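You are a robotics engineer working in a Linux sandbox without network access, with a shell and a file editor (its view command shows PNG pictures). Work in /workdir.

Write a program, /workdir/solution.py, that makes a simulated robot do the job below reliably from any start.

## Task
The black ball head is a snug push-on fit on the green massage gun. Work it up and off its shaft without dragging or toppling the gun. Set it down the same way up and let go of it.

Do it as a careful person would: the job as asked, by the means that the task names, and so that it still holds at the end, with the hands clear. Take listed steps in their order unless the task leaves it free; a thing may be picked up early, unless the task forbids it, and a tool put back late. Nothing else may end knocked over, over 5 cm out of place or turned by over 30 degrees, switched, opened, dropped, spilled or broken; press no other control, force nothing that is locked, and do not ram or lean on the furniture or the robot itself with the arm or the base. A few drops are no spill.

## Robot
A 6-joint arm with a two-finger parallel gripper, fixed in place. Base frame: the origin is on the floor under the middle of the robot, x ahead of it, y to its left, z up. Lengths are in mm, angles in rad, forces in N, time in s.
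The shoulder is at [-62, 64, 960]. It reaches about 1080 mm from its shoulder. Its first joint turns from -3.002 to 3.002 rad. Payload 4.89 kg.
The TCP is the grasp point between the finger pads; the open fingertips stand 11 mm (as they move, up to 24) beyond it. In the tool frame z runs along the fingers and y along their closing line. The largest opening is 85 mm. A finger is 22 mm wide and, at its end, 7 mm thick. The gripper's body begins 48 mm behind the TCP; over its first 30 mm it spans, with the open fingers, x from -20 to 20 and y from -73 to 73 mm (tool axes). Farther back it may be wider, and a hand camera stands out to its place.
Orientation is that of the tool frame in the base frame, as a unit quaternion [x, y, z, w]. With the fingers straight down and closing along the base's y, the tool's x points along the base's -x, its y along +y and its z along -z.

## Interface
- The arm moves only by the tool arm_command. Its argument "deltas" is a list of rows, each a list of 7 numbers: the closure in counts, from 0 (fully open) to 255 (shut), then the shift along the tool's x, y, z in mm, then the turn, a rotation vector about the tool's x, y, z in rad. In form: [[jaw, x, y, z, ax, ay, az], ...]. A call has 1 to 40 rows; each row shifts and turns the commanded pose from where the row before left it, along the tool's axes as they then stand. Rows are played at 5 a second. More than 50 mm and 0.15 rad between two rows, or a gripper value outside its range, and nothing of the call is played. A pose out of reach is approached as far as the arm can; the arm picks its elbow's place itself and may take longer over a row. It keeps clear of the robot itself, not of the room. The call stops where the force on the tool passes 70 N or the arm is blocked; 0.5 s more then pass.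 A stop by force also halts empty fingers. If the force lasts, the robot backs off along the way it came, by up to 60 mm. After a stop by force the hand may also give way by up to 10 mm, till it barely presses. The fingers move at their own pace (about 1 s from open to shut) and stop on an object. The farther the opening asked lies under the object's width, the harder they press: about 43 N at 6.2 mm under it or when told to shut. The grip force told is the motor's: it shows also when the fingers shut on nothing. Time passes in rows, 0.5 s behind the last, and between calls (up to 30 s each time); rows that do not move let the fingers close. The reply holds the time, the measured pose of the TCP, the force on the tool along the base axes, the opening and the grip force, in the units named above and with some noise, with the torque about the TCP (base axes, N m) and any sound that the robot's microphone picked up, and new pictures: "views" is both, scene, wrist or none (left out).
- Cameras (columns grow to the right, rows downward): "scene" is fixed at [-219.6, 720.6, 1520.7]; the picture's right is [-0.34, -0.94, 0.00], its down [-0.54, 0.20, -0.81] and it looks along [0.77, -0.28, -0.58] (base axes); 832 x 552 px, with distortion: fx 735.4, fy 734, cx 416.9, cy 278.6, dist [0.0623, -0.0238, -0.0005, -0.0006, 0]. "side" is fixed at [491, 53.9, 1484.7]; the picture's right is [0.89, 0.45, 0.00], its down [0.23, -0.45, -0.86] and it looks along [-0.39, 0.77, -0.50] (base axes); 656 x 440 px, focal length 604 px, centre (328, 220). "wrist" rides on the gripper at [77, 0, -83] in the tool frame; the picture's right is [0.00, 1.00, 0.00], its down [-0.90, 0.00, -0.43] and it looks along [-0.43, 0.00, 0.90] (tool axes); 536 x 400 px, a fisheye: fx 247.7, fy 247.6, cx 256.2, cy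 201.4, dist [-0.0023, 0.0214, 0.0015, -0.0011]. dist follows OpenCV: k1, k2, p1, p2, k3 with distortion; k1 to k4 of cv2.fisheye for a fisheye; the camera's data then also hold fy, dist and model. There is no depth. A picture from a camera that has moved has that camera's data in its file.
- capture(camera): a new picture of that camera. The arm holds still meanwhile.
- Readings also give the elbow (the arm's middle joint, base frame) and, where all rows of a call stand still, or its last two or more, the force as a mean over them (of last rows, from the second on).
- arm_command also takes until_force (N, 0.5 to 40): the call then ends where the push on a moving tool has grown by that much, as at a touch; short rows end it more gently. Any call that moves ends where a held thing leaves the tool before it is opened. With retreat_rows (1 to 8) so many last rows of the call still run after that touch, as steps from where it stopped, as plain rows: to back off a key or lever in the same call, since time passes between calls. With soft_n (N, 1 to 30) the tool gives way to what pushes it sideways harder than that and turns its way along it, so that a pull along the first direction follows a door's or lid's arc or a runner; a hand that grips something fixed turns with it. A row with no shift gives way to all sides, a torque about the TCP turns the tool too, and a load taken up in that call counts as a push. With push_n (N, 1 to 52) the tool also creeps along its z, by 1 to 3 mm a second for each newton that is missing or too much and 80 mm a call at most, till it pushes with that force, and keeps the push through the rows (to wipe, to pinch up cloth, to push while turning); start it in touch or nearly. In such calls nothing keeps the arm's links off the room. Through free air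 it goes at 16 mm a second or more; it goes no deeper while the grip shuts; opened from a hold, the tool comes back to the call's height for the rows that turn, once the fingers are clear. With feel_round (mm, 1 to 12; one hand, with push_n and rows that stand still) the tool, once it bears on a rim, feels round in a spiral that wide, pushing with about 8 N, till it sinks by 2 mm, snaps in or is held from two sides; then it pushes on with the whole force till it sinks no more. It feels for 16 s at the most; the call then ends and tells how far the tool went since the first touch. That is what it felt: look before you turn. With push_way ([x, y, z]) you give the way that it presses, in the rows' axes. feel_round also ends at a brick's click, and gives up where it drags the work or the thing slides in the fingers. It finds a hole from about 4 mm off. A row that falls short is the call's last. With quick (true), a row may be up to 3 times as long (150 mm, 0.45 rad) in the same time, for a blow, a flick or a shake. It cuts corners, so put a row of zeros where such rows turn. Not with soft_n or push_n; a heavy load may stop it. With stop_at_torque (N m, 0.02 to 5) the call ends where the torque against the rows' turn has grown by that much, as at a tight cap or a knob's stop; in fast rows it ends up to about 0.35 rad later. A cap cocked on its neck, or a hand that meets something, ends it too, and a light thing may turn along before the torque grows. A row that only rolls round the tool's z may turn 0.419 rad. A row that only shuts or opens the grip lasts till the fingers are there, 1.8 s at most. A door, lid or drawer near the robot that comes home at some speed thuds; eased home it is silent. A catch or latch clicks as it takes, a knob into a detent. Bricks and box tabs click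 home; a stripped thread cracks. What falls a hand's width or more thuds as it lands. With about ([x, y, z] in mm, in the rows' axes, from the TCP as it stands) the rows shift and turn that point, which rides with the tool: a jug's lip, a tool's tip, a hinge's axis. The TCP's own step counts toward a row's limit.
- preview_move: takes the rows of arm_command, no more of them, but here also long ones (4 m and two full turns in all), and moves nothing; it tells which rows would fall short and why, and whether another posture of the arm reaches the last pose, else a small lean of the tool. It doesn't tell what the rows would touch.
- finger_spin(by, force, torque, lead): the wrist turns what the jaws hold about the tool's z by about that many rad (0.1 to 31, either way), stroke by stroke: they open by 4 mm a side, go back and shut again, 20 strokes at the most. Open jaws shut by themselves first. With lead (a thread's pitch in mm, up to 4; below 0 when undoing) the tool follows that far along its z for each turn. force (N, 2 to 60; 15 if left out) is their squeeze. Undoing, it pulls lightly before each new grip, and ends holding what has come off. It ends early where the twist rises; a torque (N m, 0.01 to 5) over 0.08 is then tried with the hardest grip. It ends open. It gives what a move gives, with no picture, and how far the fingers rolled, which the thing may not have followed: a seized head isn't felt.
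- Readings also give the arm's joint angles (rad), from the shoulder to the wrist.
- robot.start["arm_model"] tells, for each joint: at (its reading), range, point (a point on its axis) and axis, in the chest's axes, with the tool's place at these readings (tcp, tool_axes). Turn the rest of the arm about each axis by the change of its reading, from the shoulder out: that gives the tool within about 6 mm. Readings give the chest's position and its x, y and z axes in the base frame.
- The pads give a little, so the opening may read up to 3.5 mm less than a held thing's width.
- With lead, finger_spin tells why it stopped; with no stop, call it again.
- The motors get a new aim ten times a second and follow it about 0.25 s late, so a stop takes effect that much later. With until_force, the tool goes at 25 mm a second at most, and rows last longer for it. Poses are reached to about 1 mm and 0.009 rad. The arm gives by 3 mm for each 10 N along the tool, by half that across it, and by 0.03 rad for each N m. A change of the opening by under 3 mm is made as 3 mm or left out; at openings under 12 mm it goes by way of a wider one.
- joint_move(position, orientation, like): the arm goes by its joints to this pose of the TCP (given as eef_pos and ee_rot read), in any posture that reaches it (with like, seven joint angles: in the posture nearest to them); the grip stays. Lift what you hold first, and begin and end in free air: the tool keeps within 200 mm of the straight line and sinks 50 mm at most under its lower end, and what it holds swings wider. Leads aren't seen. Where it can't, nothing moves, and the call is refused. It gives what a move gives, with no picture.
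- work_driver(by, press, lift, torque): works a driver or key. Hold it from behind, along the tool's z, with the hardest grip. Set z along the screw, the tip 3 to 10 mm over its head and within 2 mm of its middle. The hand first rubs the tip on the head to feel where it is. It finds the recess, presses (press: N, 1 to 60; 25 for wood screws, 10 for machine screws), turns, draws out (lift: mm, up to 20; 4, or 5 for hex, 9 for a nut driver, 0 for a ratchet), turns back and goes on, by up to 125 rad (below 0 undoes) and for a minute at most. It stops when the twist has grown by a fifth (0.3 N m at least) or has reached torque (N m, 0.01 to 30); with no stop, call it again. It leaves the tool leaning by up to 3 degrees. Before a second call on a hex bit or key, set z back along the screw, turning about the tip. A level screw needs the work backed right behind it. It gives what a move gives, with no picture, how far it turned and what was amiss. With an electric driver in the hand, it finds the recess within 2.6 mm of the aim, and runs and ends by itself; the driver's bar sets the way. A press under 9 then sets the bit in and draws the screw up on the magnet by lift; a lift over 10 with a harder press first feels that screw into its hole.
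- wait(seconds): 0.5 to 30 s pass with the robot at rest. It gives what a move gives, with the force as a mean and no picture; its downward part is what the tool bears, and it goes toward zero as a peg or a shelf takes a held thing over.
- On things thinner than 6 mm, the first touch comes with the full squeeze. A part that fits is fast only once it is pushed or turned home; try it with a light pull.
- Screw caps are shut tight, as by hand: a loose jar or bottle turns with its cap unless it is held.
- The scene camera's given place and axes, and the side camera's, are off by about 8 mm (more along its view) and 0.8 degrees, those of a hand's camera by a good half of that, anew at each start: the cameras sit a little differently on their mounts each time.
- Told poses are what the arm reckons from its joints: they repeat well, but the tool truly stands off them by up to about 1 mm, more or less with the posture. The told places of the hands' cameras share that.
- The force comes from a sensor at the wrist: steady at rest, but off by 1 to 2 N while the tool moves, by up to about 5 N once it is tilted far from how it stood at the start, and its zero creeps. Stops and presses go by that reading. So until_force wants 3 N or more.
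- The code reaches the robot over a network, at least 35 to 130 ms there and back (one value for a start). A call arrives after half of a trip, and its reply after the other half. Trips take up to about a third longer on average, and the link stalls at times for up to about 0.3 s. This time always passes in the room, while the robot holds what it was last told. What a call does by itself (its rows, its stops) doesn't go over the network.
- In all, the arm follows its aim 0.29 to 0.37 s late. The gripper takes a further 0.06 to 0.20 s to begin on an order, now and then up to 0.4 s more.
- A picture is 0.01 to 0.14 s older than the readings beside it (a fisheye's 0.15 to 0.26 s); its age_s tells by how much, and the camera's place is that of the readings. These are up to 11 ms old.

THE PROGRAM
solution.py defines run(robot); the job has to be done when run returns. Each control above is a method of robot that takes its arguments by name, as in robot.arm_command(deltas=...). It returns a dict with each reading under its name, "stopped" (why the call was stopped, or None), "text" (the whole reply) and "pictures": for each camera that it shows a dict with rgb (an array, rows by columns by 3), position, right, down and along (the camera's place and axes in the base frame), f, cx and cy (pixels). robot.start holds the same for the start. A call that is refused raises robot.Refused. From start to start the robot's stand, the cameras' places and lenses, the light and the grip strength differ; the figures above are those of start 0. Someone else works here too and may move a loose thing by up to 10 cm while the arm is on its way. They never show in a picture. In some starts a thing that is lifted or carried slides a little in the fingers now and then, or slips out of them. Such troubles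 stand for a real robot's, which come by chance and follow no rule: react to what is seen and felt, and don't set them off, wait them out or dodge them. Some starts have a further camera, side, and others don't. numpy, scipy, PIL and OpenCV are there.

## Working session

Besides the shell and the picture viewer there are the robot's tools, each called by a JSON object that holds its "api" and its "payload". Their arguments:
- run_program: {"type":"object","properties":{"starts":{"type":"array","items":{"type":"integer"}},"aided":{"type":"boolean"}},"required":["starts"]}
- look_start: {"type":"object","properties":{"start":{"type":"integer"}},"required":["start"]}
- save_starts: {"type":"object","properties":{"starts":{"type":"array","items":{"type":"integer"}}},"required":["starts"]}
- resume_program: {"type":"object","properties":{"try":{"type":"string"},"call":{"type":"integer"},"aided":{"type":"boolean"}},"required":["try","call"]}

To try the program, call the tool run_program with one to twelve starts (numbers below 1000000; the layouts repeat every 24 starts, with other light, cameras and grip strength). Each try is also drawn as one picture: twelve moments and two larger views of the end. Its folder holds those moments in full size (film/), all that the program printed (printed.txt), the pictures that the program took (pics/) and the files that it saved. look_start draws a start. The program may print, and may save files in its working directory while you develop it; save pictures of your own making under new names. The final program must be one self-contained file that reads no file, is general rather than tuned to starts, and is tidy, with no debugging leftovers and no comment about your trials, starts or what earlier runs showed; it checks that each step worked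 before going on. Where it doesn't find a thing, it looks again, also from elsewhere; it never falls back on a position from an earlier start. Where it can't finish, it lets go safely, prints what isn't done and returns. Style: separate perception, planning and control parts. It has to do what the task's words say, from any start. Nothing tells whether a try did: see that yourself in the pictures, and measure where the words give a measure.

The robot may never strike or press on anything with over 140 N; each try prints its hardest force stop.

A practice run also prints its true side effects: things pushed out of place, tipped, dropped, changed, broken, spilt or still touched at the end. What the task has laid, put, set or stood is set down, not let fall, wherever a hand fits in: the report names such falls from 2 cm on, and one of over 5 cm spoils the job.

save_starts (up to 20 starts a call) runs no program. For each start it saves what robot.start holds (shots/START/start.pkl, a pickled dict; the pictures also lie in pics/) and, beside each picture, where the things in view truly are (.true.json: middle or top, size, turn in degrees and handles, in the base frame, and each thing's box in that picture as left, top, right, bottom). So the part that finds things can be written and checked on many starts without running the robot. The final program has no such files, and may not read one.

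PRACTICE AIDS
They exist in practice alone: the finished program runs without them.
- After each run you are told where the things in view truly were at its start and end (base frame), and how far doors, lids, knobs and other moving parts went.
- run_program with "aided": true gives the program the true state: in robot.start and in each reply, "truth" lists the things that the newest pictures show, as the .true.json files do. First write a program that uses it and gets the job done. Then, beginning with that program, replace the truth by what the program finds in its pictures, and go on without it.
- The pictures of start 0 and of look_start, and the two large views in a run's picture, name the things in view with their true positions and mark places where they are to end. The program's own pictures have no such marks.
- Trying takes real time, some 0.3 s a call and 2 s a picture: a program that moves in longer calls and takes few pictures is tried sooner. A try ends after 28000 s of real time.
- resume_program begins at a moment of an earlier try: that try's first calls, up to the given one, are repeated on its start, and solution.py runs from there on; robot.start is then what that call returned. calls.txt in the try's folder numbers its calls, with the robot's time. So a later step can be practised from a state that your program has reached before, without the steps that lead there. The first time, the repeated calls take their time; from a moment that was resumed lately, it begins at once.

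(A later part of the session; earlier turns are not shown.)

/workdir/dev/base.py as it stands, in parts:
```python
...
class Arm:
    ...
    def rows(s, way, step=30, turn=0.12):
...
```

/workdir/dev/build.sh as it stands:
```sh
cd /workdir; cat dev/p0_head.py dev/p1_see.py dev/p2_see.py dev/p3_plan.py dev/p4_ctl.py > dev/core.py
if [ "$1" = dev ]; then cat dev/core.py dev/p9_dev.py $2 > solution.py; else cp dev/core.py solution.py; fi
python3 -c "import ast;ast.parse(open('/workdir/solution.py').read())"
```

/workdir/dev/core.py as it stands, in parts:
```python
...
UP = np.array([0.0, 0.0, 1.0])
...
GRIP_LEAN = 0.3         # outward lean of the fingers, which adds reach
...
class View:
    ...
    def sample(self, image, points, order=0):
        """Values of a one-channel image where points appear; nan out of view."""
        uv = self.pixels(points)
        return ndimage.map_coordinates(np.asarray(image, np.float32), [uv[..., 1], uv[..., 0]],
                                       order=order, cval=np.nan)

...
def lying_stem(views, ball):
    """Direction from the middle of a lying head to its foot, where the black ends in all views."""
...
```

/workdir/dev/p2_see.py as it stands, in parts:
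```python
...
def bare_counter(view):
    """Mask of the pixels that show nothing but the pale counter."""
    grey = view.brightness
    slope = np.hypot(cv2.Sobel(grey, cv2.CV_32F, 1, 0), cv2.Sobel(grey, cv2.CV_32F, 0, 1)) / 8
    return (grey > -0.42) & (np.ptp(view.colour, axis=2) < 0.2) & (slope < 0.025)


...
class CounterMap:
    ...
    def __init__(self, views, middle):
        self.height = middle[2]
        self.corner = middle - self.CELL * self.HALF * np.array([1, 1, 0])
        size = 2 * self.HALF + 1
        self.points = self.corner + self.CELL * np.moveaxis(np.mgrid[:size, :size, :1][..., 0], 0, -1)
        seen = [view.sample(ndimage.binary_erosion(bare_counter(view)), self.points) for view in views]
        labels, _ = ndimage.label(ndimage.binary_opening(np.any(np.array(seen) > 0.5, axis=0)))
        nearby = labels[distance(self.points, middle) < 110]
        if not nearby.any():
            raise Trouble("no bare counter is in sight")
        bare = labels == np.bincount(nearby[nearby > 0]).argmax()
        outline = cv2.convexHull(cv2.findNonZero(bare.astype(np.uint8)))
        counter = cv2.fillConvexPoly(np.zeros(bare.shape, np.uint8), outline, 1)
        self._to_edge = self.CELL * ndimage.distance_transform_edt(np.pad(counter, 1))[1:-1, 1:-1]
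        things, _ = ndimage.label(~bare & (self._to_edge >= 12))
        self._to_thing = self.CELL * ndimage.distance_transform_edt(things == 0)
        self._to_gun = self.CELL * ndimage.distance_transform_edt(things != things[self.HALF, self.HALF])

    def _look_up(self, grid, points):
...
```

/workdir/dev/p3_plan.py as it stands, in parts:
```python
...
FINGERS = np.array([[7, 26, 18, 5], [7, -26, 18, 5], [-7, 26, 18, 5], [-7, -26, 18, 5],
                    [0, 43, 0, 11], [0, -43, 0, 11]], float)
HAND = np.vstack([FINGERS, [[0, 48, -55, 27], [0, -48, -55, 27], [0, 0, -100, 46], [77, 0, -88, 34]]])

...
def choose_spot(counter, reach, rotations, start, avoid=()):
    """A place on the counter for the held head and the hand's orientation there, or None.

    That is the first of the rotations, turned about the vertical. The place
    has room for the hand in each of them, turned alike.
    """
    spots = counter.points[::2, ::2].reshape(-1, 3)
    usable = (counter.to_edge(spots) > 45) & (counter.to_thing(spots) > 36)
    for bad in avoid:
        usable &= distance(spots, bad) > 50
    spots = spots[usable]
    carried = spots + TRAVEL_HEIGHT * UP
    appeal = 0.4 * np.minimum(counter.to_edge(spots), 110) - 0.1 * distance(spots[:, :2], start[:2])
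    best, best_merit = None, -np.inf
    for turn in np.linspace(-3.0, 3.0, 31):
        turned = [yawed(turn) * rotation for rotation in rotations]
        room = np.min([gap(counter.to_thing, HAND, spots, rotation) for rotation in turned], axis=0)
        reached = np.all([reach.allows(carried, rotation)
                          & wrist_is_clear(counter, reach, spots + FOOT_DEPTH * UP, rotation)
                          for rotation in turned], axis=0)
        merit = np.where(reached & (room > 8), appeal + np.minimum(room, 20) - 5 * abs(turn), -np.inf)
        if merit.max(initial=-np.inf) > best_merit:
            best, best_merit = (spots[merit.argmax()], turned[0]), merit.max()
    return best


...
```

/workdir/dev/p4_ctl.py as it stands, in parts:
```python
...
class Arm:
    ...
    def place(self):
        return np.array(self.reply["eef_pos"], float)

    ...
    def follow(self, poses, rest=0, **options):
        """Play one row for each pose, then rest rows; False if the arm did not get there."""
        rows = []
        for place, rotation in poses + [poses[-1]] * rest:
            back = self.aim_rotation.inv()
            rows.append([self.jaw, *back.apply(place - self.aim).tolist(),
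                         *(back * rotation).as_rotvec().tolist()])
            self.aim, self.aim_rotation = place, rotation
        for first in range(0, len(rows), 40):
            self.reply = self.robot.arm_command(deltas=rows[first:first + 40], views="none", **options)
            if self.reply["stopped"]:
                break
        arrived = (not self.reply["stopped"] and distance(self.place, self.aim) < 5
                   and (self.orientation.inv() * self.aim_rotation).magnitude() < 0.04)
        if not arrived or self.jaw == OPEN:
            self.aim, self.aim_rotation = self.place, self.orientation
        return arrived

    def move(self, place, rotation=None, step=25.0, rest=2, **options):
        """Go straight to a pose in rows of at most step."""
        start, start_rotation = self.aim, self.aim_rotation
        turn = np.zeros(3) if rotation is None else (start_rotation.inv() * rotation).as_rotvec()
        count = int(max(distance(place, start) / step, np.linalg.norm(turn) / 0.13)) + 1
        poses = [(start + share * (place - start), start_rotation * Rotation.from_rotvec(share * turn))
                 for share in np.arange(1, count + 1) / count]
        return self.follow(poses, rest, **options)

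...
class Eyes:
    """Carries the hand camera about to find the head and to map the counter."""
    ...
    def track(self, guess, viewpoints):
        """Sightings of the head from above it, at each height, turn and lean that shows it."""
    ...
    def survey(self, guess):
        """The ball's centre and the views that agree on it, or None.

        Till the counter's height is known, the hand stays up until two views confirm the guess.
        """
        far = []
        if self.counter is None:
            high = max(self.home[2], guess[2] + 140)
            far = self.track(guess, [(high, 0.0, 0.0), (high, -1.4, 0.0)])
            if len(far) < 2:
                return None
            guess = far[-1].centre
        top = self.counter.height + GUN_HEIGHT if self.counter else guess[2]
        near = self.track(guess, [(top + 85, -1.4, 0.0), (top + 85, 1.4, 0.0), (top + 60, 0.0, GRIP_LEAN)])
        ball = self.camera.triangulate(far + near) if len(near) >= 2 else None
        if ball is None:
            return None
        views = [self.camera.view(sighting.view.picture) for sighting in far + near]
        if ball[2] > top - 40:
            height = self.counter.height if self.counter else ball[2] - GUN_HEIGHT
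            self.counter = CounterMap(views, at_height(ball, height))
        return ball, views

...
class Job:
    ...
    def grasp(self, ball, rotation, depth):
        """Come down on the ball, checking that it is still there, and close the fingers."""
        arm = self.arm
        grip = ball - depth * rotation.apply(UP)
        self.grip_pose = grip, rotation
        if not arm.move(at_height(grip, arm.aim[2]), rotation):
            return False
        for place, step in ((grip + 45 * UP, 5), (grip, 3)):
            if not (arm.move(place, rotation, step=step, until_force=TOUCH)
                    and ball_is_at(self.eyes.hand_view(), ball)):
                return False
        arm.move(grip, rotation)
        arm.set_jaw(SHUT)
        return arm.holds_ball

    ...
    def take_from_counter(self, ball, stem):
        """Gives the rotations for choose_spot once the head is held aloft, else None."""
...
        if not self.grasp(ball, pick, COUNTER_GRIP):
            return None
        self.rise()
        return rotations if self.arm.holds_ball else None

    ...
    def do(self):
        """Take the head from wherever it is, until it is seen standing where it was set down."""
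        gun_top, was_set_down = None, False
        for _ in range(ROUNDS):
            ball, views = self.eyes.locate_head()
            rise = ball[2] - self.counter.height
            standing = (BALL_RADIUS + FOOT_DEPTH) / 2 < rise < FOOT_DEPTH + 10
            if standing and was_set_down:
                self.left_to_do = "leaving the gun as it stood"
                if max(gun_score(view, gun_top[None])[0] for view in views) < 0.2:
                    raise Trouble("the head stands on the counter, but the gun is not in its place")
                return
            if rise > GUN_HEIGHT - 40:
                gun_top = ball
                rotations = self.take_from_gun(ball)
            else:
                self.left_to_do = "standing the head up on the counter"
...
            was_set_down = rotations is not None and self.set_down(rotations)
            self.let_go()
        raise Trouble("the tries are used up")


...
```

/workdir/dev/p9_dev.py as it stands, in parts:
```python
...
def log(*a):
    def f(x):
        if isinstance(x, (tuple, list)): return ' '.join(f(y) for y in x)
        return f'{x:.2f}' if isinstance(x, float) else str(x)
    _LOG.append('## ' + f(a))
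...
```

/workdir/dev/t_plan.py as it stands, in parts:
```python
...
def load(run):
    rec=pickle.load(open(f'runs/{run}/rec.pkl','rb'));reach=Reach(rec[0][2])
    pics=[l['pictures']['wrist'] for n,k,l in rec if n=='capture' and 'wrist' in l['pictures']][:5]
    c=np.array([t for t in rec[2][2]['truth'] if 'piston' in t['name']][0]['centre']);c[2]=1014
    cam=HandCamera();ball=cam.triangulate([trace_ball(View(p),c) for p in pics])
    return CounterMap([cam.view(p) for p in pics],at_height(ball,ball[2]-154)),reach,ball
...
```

```bash
cd /workdir && cat > dev/t_grip.py <<'E'
import pickle,glob,sys,re,numpy as np
from scipy.spatial.transform import Rotation as R
np.set_printoptions(precision=1,suppress=True)
for r in sorted(sum((glob.glob(a) for a in sys.argv[1:]),[])):
    rec=[x for x in pickle.load(open(r+'/rec.pkl','rb')) if x[0]=='arm_command']
    i0=next((i for i,x in enumerate(rec) if x[2]['gripper_width']<60),None)
    t=[l for l in open(r+'/log.txt') if 'least_sq' in l][0];b=np.array(re.findall(r'-?[\d.]+',t)[:3],float)
    e=[np.array(rec[i][2]['eef_pos'])+4*R.from_quat(rec[i][2]['ee_rot']).apply([0,0,1])-b for i in (i0-3,i0-2,i0-1,i0)]
    tr=[t for t in rec[i0-3][2]['truth'] if t['name']=='ball massage head'][0]['centre']
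    print(r[5:],'est',b-tr-[0,0,5],*e)
E
python3 dev/t_grip.py 'runs/01[245]*'
```

```text
012_start27 est [-0.1 -0.3 -3.2] [ 0.6 -0.7 44.9] [ 0.4  0.5 -0.2] [ 0.3  0.4 -0.1] [0.1 0.3 0.2]
012_start28 est [0.  0.1 0.6] [-0.3 -0.5 45.5] [ 0.  -0.7 -0. ] [-0.1  0.9 -0.1] [0.1 0.7 0.2]
012_start29 est [0.1 0.  2.4] [-0.3 -0.2 44.3] [-0.1 -0.7  0.7] [ 0.1  0.1 -0.2] [ 0.3 -0.   0.1]
014_start28 est [-0.1  0.1  0.6] [-0.3  0.4 44.8] [-0.3  0.2 -0.6] [-0.1 -0.5  0.5] [-0.3 -0.6  0.8]
014_start29 est [0.1 0.  2.2] [-0.3  0.9 45.2] [-0.4 -0.4 -0.5] [-0.2 -0.3  0.6] [-0.  -0.5  0.6]
014_start30 est [-0.2  0.3  1.6] [-0.  -0.1 45.2] [0.2 0.1 0.3] [ 0.3 -0.1 -0.9] [ 0.1 -0.1 -0.6]
014_start31 est [-0.5 -0.2  1.4] [ 0.1 -0.  45. ] [0.8 0.2 0.1] [-0.1 -0.  -0. ] [ 0.1 -0.3  0.2]
014_start32 est [-0.2  0.5 -0.5] [ 0.1 -0.1 44.8] [-0.2 -0.4  0.3] [-0.2 -0.4  0.3] [-0.1 -0.5 -0. ]
014_start33 est [-0.4  0.1  2.4] [ 0.4  0.1 44.9] [-0.5  0.3 -0.9] [0.5 0.1 0.4] [0.2 0.2 0.8]
015_start13 est [-0.8 -0.5  0.6] [-0.3  0.1 45.6] [1.1 0.8 0.2] [-0.7 -0.3 -0.1] [-0.4 -0.5  0.2]
015_start20 est [ 0.8  0.6 -0.6] [-0.1  0.4 44.9] [-0.1 -0.2 -0.6] [-0.  -0.3 -0.5] [-0.4 -0.4  0.5]
015_start22 est [-0.2  0.3 -0.9] [-0.6  0.  45.4] [ 0.1 -0.1 -0.1] [ 0.1 -0.1 -0. ] [ 0.1 -0.2  0.3]
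015_start27 est [-0.3 -0.2 -1.7] [ 0.2  0.7 45. ] [-0.1 -0.   1. ] [-0. -0. -0.] [-0.  -0.2  0.3]
015_start28 est [-0.1  0.   0.6] [ 0.   0.2 44.8] [-0.2 -0.1 -0.8] [-0.6 -0.1  0.4] [-0.5 -0.4  0.6]
015_start33 est [-0.4  0.1  2.3] [ 0.7  0.3 44.4] [0.7 0.1 1.3] [-0.3  0.4  0.2] [-0.   0.1  0.2]
```

```bash
cd /workdir && python3 - <<'E'
def rep(a,b):
    global s
    assert s.count(a)==1,a
    s=s.replace(a,b)
s=open('dev/p2_see.py').read()
rep('''        size = 2 * self.HALF + 1
        self.points = self.corner + self.CELL * np.moveaxis(np.mgrid[:size, :size, :1][..., 0], 0, -1)
        seen = [view.sample(ndimage.binary_erosion(bare_counter(view)), self.points) for view in views]
''','''        size = 2 * self.HALF + 1
        cells = np.moveaxis(np.mgrid[:size, :size, :1][..., 0], 0, -1)
        self.points = self.corner + self.CELL * cells
        seen = [view.sample(ndimage.binary_erosion(bare_counter(view)), self.points)
                for view in views]
''')
rep('''        self._to_thing = self.CELL * ndimage.distance_transform_edt(things == 0)
        self._to_gun = self.CELL * ndimage.distance_transform_edt(things != things[self.HALF, self.HALF])
''','''        gun = things[self.HALF, self.HALF]
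        self._to_thing = self.CELL * ndimage.distance_transform_edt(things == 0)
        self._to_gun = self.CELL * ndimage.distance_transform_edt(things != gun)
''')
open('dev/p2_see.py','w').write(s)
s=open('dev/p3_plan.py').read()
rep('''HAND = np.vstack([FINGERS, [[0, 48, -55, 27], [0, -48, -55, 27], [0, 0, -100, 46], [77, 0, -88, 34]]])''',
'''HAND = np.array([*FINGERS, [0, 48, -55, 27], [0, -48, -55, 27], [0, 0, -100, 46], [77, 0, -88, 34]])''')
rep('''        merit = np.where(reached & (room > 8), appeal + np.minimum(room, 20) - 5 * abs(turn), -np.inf)
''','''        merit = appeal + np.minimum(room, 20) - 5 * abs(turn)
        merit[~reached | (room < 8)] = -np.inf
''')
open('dev/p3_plan.py','w').write(s)
s=open('dev/p4_ctl.py').read()
rep('''            self.reply = self.robot.arm_command(deltas=rows[first:first + 40], views="none", **options)
''','''            self.reply = self.robot.arm_command(deltas=rows[first:first + 40], views="none",
                                                **options)
''')
rep('''        poses = [(start + share * (place - start), start_rotation * Rotation.from_rotvec(share * turn))
''','''        poses = [(start + share * (place - start),
                  start_rotation * Rotation.from_rotvec(share * turn))
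''')
rep('''        near = self.track(guess, [(top + 85, -1.4, 0.0), (top + 85, 1.4, 0.0), (top + 60, 0.0, GRIP_LEAN)])
''','''        near = self.track(guess, [(top + 85, -1.4, 0.0), (top + 85, 1.4, 0.0),
                                  (top + 60, 0.0, GRIP_LEAN)])
''')
rep('''                rotations = self.take_from_counter(ball, -UP if standing else lying_stem(views, ball))
''','''                stem = -UP if standing else lying_stem(views, ball)
                rotations = self.take_from_counter(ball, stem)
''')
rep('''        arm = self.arm
        tried = []
''','''        arm = self.arm
        self.left_to_do = "standing the head on the counter"
        tried = []
''')
rep('''"standing the head up on the counter"''','''"standing the head on the counter"''')
open('dev/p4_ctl.py','w').write(s)
E
cat > dev/x_moved.py <<'E'

# test only: stale positions, as if the gun had been moved; no side camera
_sv, _lh, _ei = Eyes.survey, Eyes.locate_head, Eyes.__init__
_st = {'s': 0, 'l': 0}
def _init(self, robot, arm, reach):
    _ei(self, robot, arm, reach); self.fixed_cameras = ['scene']
    _st['rng'] = np.random.default_rng(int(abs(arm.place[0]) * 10))
def _off(d):
    h = _st['rng'].uniform(0, 6.28); o = d * np.array([np.cos(h), np.sin(h), 0]); log('OFFSET', o); return o
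def _survey(self, guess):
    _st['s'] += 1
    return _sv(self, guess + _off(100) if _st['s'] == 1 else guess)
def _locate(self):
    _st['l'] += 1
    b, v = _lh(self)
    return (b + _off(_st['rng'].choice([8, 25, 45, 100])) if _st['l'] == 1 else b), v
Eyes.survey, Eyes.locate_head, Eyes.__init__ = _survey, _locate, _init
E
sh dev/build.sh dev dev/x_moved.py; awk 'length>100 {print FILENAME": "FNR": "length}' dev/p[0-4]*.py
```

```text
(no output)
```

{"api": "run_program", "payload": {"starts": [34,35,36,37], "aided": true}}

```text
start 34: the program ran to its end; ended at 140 s after 66 calls; force stops 0; side effects: none; picture: runs/016_start34/film.png
truly, at the start (base frame, mm): massage gun piston middle [171.0, 801.0, 978.0], slid to -0.0 (shut 0.0, open 8.0)
truly, at the end (base frame, mm): massage gun piston middle [170.0, 801.0, 978.0], slid to -0.0 (shut 0.0, open 8.0); ball massage head middle [337.0, 864.0, 887.0], turned -75.0 degrees; blackened candle bulb middle [494.0, 808.0, 978.0], turned -41.0 degrees; massage gun power switch middle [198.0, 861.0, 917.0], turned to -0.0 degrees (shut 0.0, open 36.0); candle bulb middle [550.0, 872.0, 1008.0], turned -41.0 degrees; right candle middle [494.0, 808.0, 925.0], turned to -0.0 degrees (shut -6.0, open 6.0); spare candle bulb middle [427.0, 963.0, 887.0], turned -41.0 degrees; massage gun middle [192.0, 847.0, 915.0], turned 155.0 degrees; window candle bridge power switch middle [499.0, 863.0, 902.0], turned to -0.0 degrees (shut 0.0, open 36.0); middle candle middle [550.0, 872.0, 940.0], turned to -0.0 degrees (shut -6.0, open 6.0); spare candle bulb middle [453.0, 994.0, 887.0], turned -41.0 degrees; spare bulb tray middle [440.0, 979.0, 867.0], turned -131.0 degrees; massage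 gun charger middle [364.0, 689.0, 868.0], turned -131.0 degrees; massage gun charger plug middle [488.0, 649.0, 975.0], turned -131.0 degrees; golf ball washer crank middle [293.0, 1086.0, 897.0], turned to 0.0 degrees (shut 0.0, open 360.0); window candle bridge middle [540.0, 880.0, 875.0], turned -131.0 degrees
truly, parts that move: massage gun piston slides from 0 (shut) to 8 (open) mm: -0 at the start, -0 to 8 on the way, -0 at the end; massage gun power switch turns from 0 (shut) to 36 (open) degrees: -0 at the start, -0 to -0 on the way, -0 at the end; right candle turns from -6 (shut) to 6 (open) degrees: -0 at the start, -0 to -0 on the way, -0 at the end; window candle bridge power switch turns from 0 (shut) to 36 (open) degrees: -0 at the start, -0 to -0 on the way, -0 at the end; middle candle turns from -6 (shut) to 6 (open) degrees: -0 at the start, -0 to -0 on the way, -0 at the end; golf ball washer crank turns from 0 (shut) to 360 (open) degrees: 0 at the start, 0 to 0 on the way, 0 at the end
Done: the head is off the gun and stands upright on the counter.

start 35: the program ran to its end; ended at 152 s after 71 calls; force stops 0; side effects: none; picture: runs/016_start35/film.png
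truly, at the start (base frame, mm): massage gun piston middle [213.0, 784.0, 978.0], slid to -0.0 (shut 0.0, open 8.0); ball massage head middle [213.0, 784.0, 1009.0], turned -42.0 degrees
truly, at the end (base frame, mm): massage gun piston middle [212.0, 783.0, 978.0], slid to -0.0 (shut 0.0, open 8.0); ball massage head middle [387.0, 846.0, 887.0], turned -64.0 degrees; blackened candle bulb middle [537.0, 783.0, 978.0], turned -42.0 degrees; massage gun power switch middle [242.0, 843.0, 917.0], turned to -0.0 degrees (shut 0.0, open 36.0); candle bulb middle [594.0, 846.0, 1008.0], turned -42.0 degrees; right candle middle [537.0, 783.0, 925.0], turned to -0.0 degrees (shut -6.0, open 6.0); spare candle bulb middle [474.0, 940.0, 887.0], turned -42.0 degrees; window candle bridge power switch middle [543.0, 838.0, 902.0], turned to -0.0 degrees (shut 0.0, open 36.0); massage gun middle [235.0, 829.0, 915.0], turned 153.0 degrees; middle candle middle [594.0, 846.0, 940.0], turned to -0.0 degrees (shut -6.0, open 6.0); spare candle bulb middle [500.0, 970.0, 887.0], turned -42.0 degrees; spare bulb tray middle [487.0, 955.0, 867.0], turned -132.0 degrees; massage gun charger middle [404.0, 667.0, 868.0], turned -132.0 degrees; window candle bridge middle [585.0, 854.0, 875.0], turned -132.0 degrees; golf ball washer crank middle [342.0, 1066.0, 897.0], turned to 0.0 degrees (shut 0.0, open 360.0); massage gun charger plug middle [527.0, 624.0, 975.0], turned -132.0 degrees
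truly, parts that move: massage gun piston slides from 0 (shut) to 8 (open) mm: -0 at the start, -0 to 8 on the way, -0 at the end; massage gun power switch turns from 0 (shut) to 36 (open) degrees: -0 at the start, -0 to -0 on the way, -0 at the end; right candle turns from -6 (shut) to 6 (open) degrees: -0 at the start, -0 to -0 on the way, -0 at the end; golf ball washer crank turns from 0 (shut) to 360 (open) degrees: 0 at the start, 0 to 0 on the way, 0 at the end; window candle bridge power switch turns from 0 (shut) to 36 (open) degrees: -0 at the start, -0 to -0 on the way, -0 at the end; middle candle turns from -6 (shut) to 6 (open) degrees: -0 at the start, -0 to -0 on the way, -0 at the end
Done: the head is off the gun and stands upright on the counter.

start 36: the program ran to its end; ended at 147 s after 69 calls; force stops 0; side effects: none; picture: runs/016_start36/film.png
truly, at the start (base frame, mm): massage gun piston middle [208.0, 768.0, 978.0], slid to -0.0 (shut 0.0, open 8.0)
truly, at the end (base frame, mm): massage gun piston middle [209.0, 768.0, 978.0], slid to -0.0 (shut 0.0, open 8.0); ball massage head middle [385.0, 839.0, 887.0], turned -62.0 degrees; blackened candle bulb middle [532.0, 784.0, 978.0], turned -39.0 degrees; candle bulb middle [585.0, 850.0, 1008.0], turned -39.0 degrees; massage gun power switch middle [235.0, 828.0, 917.0], turned to -0.0 degrees (shut 0.0, open 36.0); right candle middle [532.0, 784.0, 925.0], turned to -0.0 degrees (shut -6.0, open 6.0); spare candle bulb middle [460.0, 938.0, 887.0], turned -39.0 degrees; window candle bridge power switch middle [535.0, 839.0, 902.0], turned to -0.0 degrees (shut 0.0, open 36.0); middle candle middle [585.0, 850.0, 940.0], turned to -0.0 degrees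 (shut -6.0, open 6.0); massage gun middle [229.0, 814.0, 915.0], turned 156.0 degrees; spare candle bulb middle [485.0, 969.0, 887.0], turned -39.0 degrees; spare bulb tray middle [473.0, 953.0, 867.0], turned -129.0 degrees; massage gun charger middle [405.0, 661.0, 868.0], turned -129.0 degrees; window candle bridge middle [576.0, 858.0, 875.0], turned -129.0 degrees; massage gun charger plug middle [530.0, 625.0, 975.0], turned -129.0 degrees; candle bulb middle [638.0, 916.0, 978.0], turned -39.0 degrees
truly, parts that move: massage gun piston slides from 0 (shut) to 8 (open) mm: -0 at the start, -0 to 8 on the way, -0 at the end; massage gun power switch turns from 0 (shut) to 36 (open) degrees: -0 at the start, -0 to -0 on the way, -0 at the end; right candle turns from -6 (shut) to 6 (open) degrees: -0 at the start, -0 to -0 on the way, -0 at the end; golf ball washer crank turns from 0 (shut) to 360 (open) degrees: 0 at the start, 0 to 0 on the way, 0 at the end; window candle bridge power switch turns from 0 (shut) to 36 (open) degrees: -0 at the start, -0 to -0 on the way, -0 at the end; middle candle turns from -6 (shut) to 6 (open) degrees: -0 at the start, -0 to -0 on the way, -0 at the end
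Done: the head is off the gun and stands upright on the counter.

start 37: the program ran to its end; ended at 138 s after 64 calls; force stops 0; side effects: none; picture: runs/016_start37/film.png
truly, at the start (base frame, mm): massage gun piston middle [373.0, 714.0, 978.0], slid to -0.0 (shut 0.0, open 8.0); ball massage head middle [373.0, 714.0, 1009.0], turned -2.0 degrees; flat massage head middle [212.0, 688.0, 877.0], turned -2.0 degrees; massage gun middle [361.0, 763.0, 915.0], turned -167.0 degrees
truly, at the end (base frame, mm): massage gun piston middle [372.0, 713.0, 978.0], slid to -0.0 (shut 0.0, open 8.0); ball massage head middle [446.0, 680.0, 887.0], turned 79.0 degrees; massage gun middle [361.0, 763.0, 915.0], turned -167.0 degrees; massage gun power switch middle [358.0, 778.0, 917.0], turned to -0.0 degrees (shut 0.0, open 36.0); massage gun charger middle [594.0, 747.0, 868.0], turned -92.0 degrees; flat massage head middle [212.0, 688.0, 877.0], turned -2.0 degrees; massage gun charger plug middle [716.0, 793.0, 975.0], turned -92.0 degrees; blackened candle bulb middle [621.0, 921.0, 978.0], turned -2.0 degrees; massage gun charger cord middle [697.0, 768.0, 887.0]; right candle middle [621.0, 921.0, 925.0], turned to -0.0 degrees (shut -6.0, open 6.0); bullet massage head middle [152.0, 710.0, 884.0], turned -2.0 degrees; window candle bridge power switch middle [590.0, 967.0, 902.0], turned to -0.0 degrees (shut 0.0, open 36.0); spare candle bulb middle [471.0, 1001.0, 887.0], turned -2.0 degrees; candle bulb middle [623.0, 1006.0, 1008.0], turned -2.0 degrees; dead battery tub middle [156.0, 840.0, 887.0], turned -92.0 degrees; middle candle middle [623.0, 1006.0, 940.0], turned to -0.0 degrees (shut -6.0, open 6.0)
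truly, parts that move: massage gun piston slides from 0 (shut) to 8 (open) mm: -0 at the start, -0 to 8 on the way, -0 at the end; massage gun power switch turns from 0 (shut) to 36 (open) degrees: -0 at the start, -0 to -0 on the way, -0 at the end; golf ball washer crank turns from 0 (shut) to 360 (open) degrees: 0 at the start, 0 to 0 on the way, 0 at the end; right candle turns from -6 (shut) to 6 (open) degrees: -0 at the start, -0 to -0 on the way, -0 at the end; window candle bridge power switch turns from 0 (shut) to 36 (open) degrees: -0 at the start, -0 to -0 on the way, -0 at the end; middle candle turns from -6 (shut) to 6 (open) degrees: -0 at the start, -0 to -0 on the way, -0 at the end
Done: the head is off the gun and stands upright on the counter.
```

```bash
cd /workdir && grep -h -e OFFSET -e ball_is_at runs/016_start3[4-7]/log.txt | cut -c1-60 | paste -sd' ' | fold -w 200; sh dev/build.sh; python3 - <<'E'
import ast,re,collections
s=open('/workdir/solution.py').read()
t=ast.parse(s)
names=[n.name for n in ast.walk(t) if isinstance(n,(ast.FunctionDef,ast.ClassDef))]+[x.id for n in t.body if isinstance(n,ast.Assign) for g in n.targets for x in ast.walk(g) if isinstance(x,ast.Name)]
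print([n for n in names if len(re.findall(r'\b'+n+r'\b',s))<2], re.findall(r'open\(|pickle|truth|log\(',s))
E
sed -n '/- control/,$p' solution.py | sed -n '150,330p'
```

```text
## OFFSET [98.2 19.1  0. ] ## OFFSET [-6.6 24.1  0. ] ## ball_is_at False 0.24 4.11 2.23 ## ball_is_at True 0.78 1.57 0.26 ## ball_is_at True 0.83 0.77 0.38 ## OFFSET [-97.3 -22.9   0. ] ## OFFSET [-2
3.3 -38.5   0. ] ## ball_is_at False 0.17 18.92 3.42 ## ball_is_at True 0.79 2.31 0.26 ## ball_is_at True 0.79 1.95 0.43 ## OFFSET [-99.9   5.2   0. ] ## OFFSET [-24.6   4.5   0. ] ## ball_is_at False
 0.19 6.43 3.81 ## ball_is_at True 0.75 2.83 0.46 ## ball_is_at True 0.86 2.63 0.36 ## OFFSET [-90.4  42.7   0. ] ## OFFSET [25.   0.7  0. ] ## ball_is_at False None ## ball_is_at True 0.76 0.39 0.12 
## ball_is_at True 0.83 0.38 0.37
['run'] ['log(', 'log(']

    def locate_head(self):
        """The ball's centre and the views that show it."""
        plausible = self.counter.is_under if self.counter else self.reach.contains
        for views in self.looks():
            found = [find_head(view, plausible, self.counter) for view in views]
            sighting, _ = max(found, key=lambda pair: pair[1], default=(None, 0.0))
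            surveyed = sighting and self.survey(sighting.centre)
            if surveyed:
                return surveyed
        raise Trouble("the head is nowhere in sight")


class Job:
    """The steps of the task, each with its check."""

    def __init__(self, robot):
        self.arm = Arm(robot)
        self.reach = Reach(robot.start)
        self.eyes = Eyes(robot, self.arm, self.reach)
        self.left_to_do = "taking the head off the gun and setting it down"
        self.grip_pose = None

    @property
    def counter(self):
        return self.eyes.counter

    @property
    def travel_height(self):
        return self.counter.height + TRAVEL_HEIGHT

    def rise(self):
        self.arm.move(at_height(self.arm.aim, max(self.arm.aim[2], self.travel_height)), step=12)

    def grasp(self, ball, rotation, depth):
        """Come down on the ball, checking that it is still there, and close the fingers."""
        arm = self.arm
        grip = ball - depth * rotation.apply(UP)
        self.grip_pose = grip, rotation
        if not arm.move(at_height(grip, arm.aim[2]), rotation):
            return False
        for place, step in ((grip + 45 * UP, 5), (grip, 3)):
            if not (arm.move(place, rotation, step=step, until_force=TOUCH)
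                    and ball_is_at(self.eyes.hand_view(), ball)):
                return False
        arm.move(grip, rotation)
        arm.set_jaw(SHUT)
        return arm.holds_ball

    def work_off(self):
        """Rock the head up its shaft under a light pull; True once it hangs free.

        The pull counts from the force felt with the gun's piston short of its stop.
        """
        arm = self.arm
        axis, angle = unit(np.cross(arm.aim_rotation.apply([0, 1, 0]), UP)), 0.05
        taut_height = arm.aim[2] + PISTON_TRAVEL
        slack_force = arm.force_at(taut_height - 2)
        for _ in range(90):
            if not arm.holds_ball:
                break
            pull = slack_force - arm.upward_force
            if abs(pull - PULL) < PULL_LEEWAY:
                taut_height = arm.aim[2]
                arm.rock(axis, arm.aim - 25 * UP, angle)
                if slack_force - arm.upward_force > pull - 0.3:
                    angle = min(angle + 0.01, 0.1)
                    slack_force = arm.force_at(taut_height - 2.5)
            elif pull < PULL and arm.aim[2] > taut_height + 5:
                if arm.feel_to(self.travel_height, 1.5):
                    return arm.holds_ball
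                taut_height = arm.aim[2]
            else:
                arm.force_at(arm.aim[2] + np.clip(0.3 * (PULL - pull), -1.5, 1.5))
        return False

    def take_from_gun(self, ball):
        """Gives the rotations for choose_spot once the head is held aloft, else None."""
        rotation = self.reach.downward(at_height(ball, self.travel_height), lean=GRIP_LEAN)
        return [rotation] if self.grasp(ball, rotation, GUN_GRIP) and self.work_off() else None

    def take_from_counter(self, ball, stem):
        """Gives the rotations for choose_spot once the head is held aloft, else None."""
        pick, rotations = plan_pick(self.counter, self.reach, ball, stem)
        if not self.grasp(ball, pick, COUNTER_GRIP):
            return None
        self.rise()
        return rotations if self.arm.holds_ball else None

    def touch_down(self, expected):
        """Lower the head; True once two touches show that it rests near the expected height."""
        arm = self.arm
        if arm.aim[2] > expected + 25:
            arm.feel_to(expected + 25, 5)
        last_touch = np.inf
        for _ in range(5):
            if not arm.holds_ball or arm.feel_to(expected - 18, 1):
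                break
            if last_touch - arm.place[2] < 1.5:
                return arm.holds_ball and arm.place[2] < expected + 16
            last_touch = arm.place[2]
        return False

    def set_down(self, rotations):
        """Rest the head on a free place and open the fingers; False if it is lost on the way."""
        arm = self.arm
        self.left_to_do = "standing the head on the counter"
        tried = []
        while len(tried) < 4:
            choice = choose_spot(self.counter, self.reach, rotations, arm.aim, tried)
            if choice is None:
                break
            spot, rotation = choice
            tried.append(spot)
            above = at_height(spot, self.travel_height)
            if (spot_is_bare(self.eyes.look_from(above, lean=GRIP_LEAN), spot)
                    and arm.move(above, rotation)
                    and self.touch_down(spot[2] + FOOT_DEPTH + GUN_GRIP)):
                arm.set_jaw(OPEN)
                return True
            arm.stay()
            if not arm.holds_ball:
                return False
            self.rise()
        raise Trouble("no place on the counter took the head")

    def let_go(self):
        """Put a head that is still held back where it was, open the fingers and lift them clear."""
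        arm = self.arm
        if arm.holds_ball:
            grip, rotation = self.grip_pose
            if distance(arm.aim[:2], grip[:2]) > 10:
                self.rise()
            arm.move(at_height(grip, arm.aim[2]), rotation, step=18)
            self.touch_down(grip[2])
        if arm.jaw != OPEN:
            arm.set_jaw(OPEN)
        if self.counter:
            self.rise()

    def do(self):
        """Take the head from wherever it is, until it is seen standing where it was set down."""
        gun_top, was_set_down = None, False
        for _ in range(ROUNDS):
            ball, views = self.eyes.locate_head()
            rise = ball[2] - self.counter.height
            standing = (BALL_RADIUS + FOOT_DEPTH) / 2 < rise < FOOT_DEPTH + 10
            if standing and was_set_down:
                self.left_to_do = "leaving the gun as it stood"
                if max(gun_score(view, gun_top[None])[0] for view in views) < 0.2:
                    raise Trouble("the head stands on the counter, but the gun is not in its place")
                return
            if rise > GUN_HEIGHT - 40:
                gun_top = ball
                rotations = self.take_from_gun(ball)
            else:
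                self.left_to_do = "standing the head on the counter"
                stem = -UP if standing else lying_stem(views, ball)
                rotations = self.take_from_counter(ball, stem)
            was_set_down = rotations is not None and self.set_down(rotations)
            self.let_go()
        raise Trouble("the tries are used up")


def run(robot):
    job = Job(robot)
    try:
        job.do()
    except (Trouble, robot.Refused) as trouble:
        job.let_go()
        print(f"Not done: {job.left_to_do} ({trouble}).")
    else:
        print("Done: the head is off the gun and stands upright on the counter.")
```

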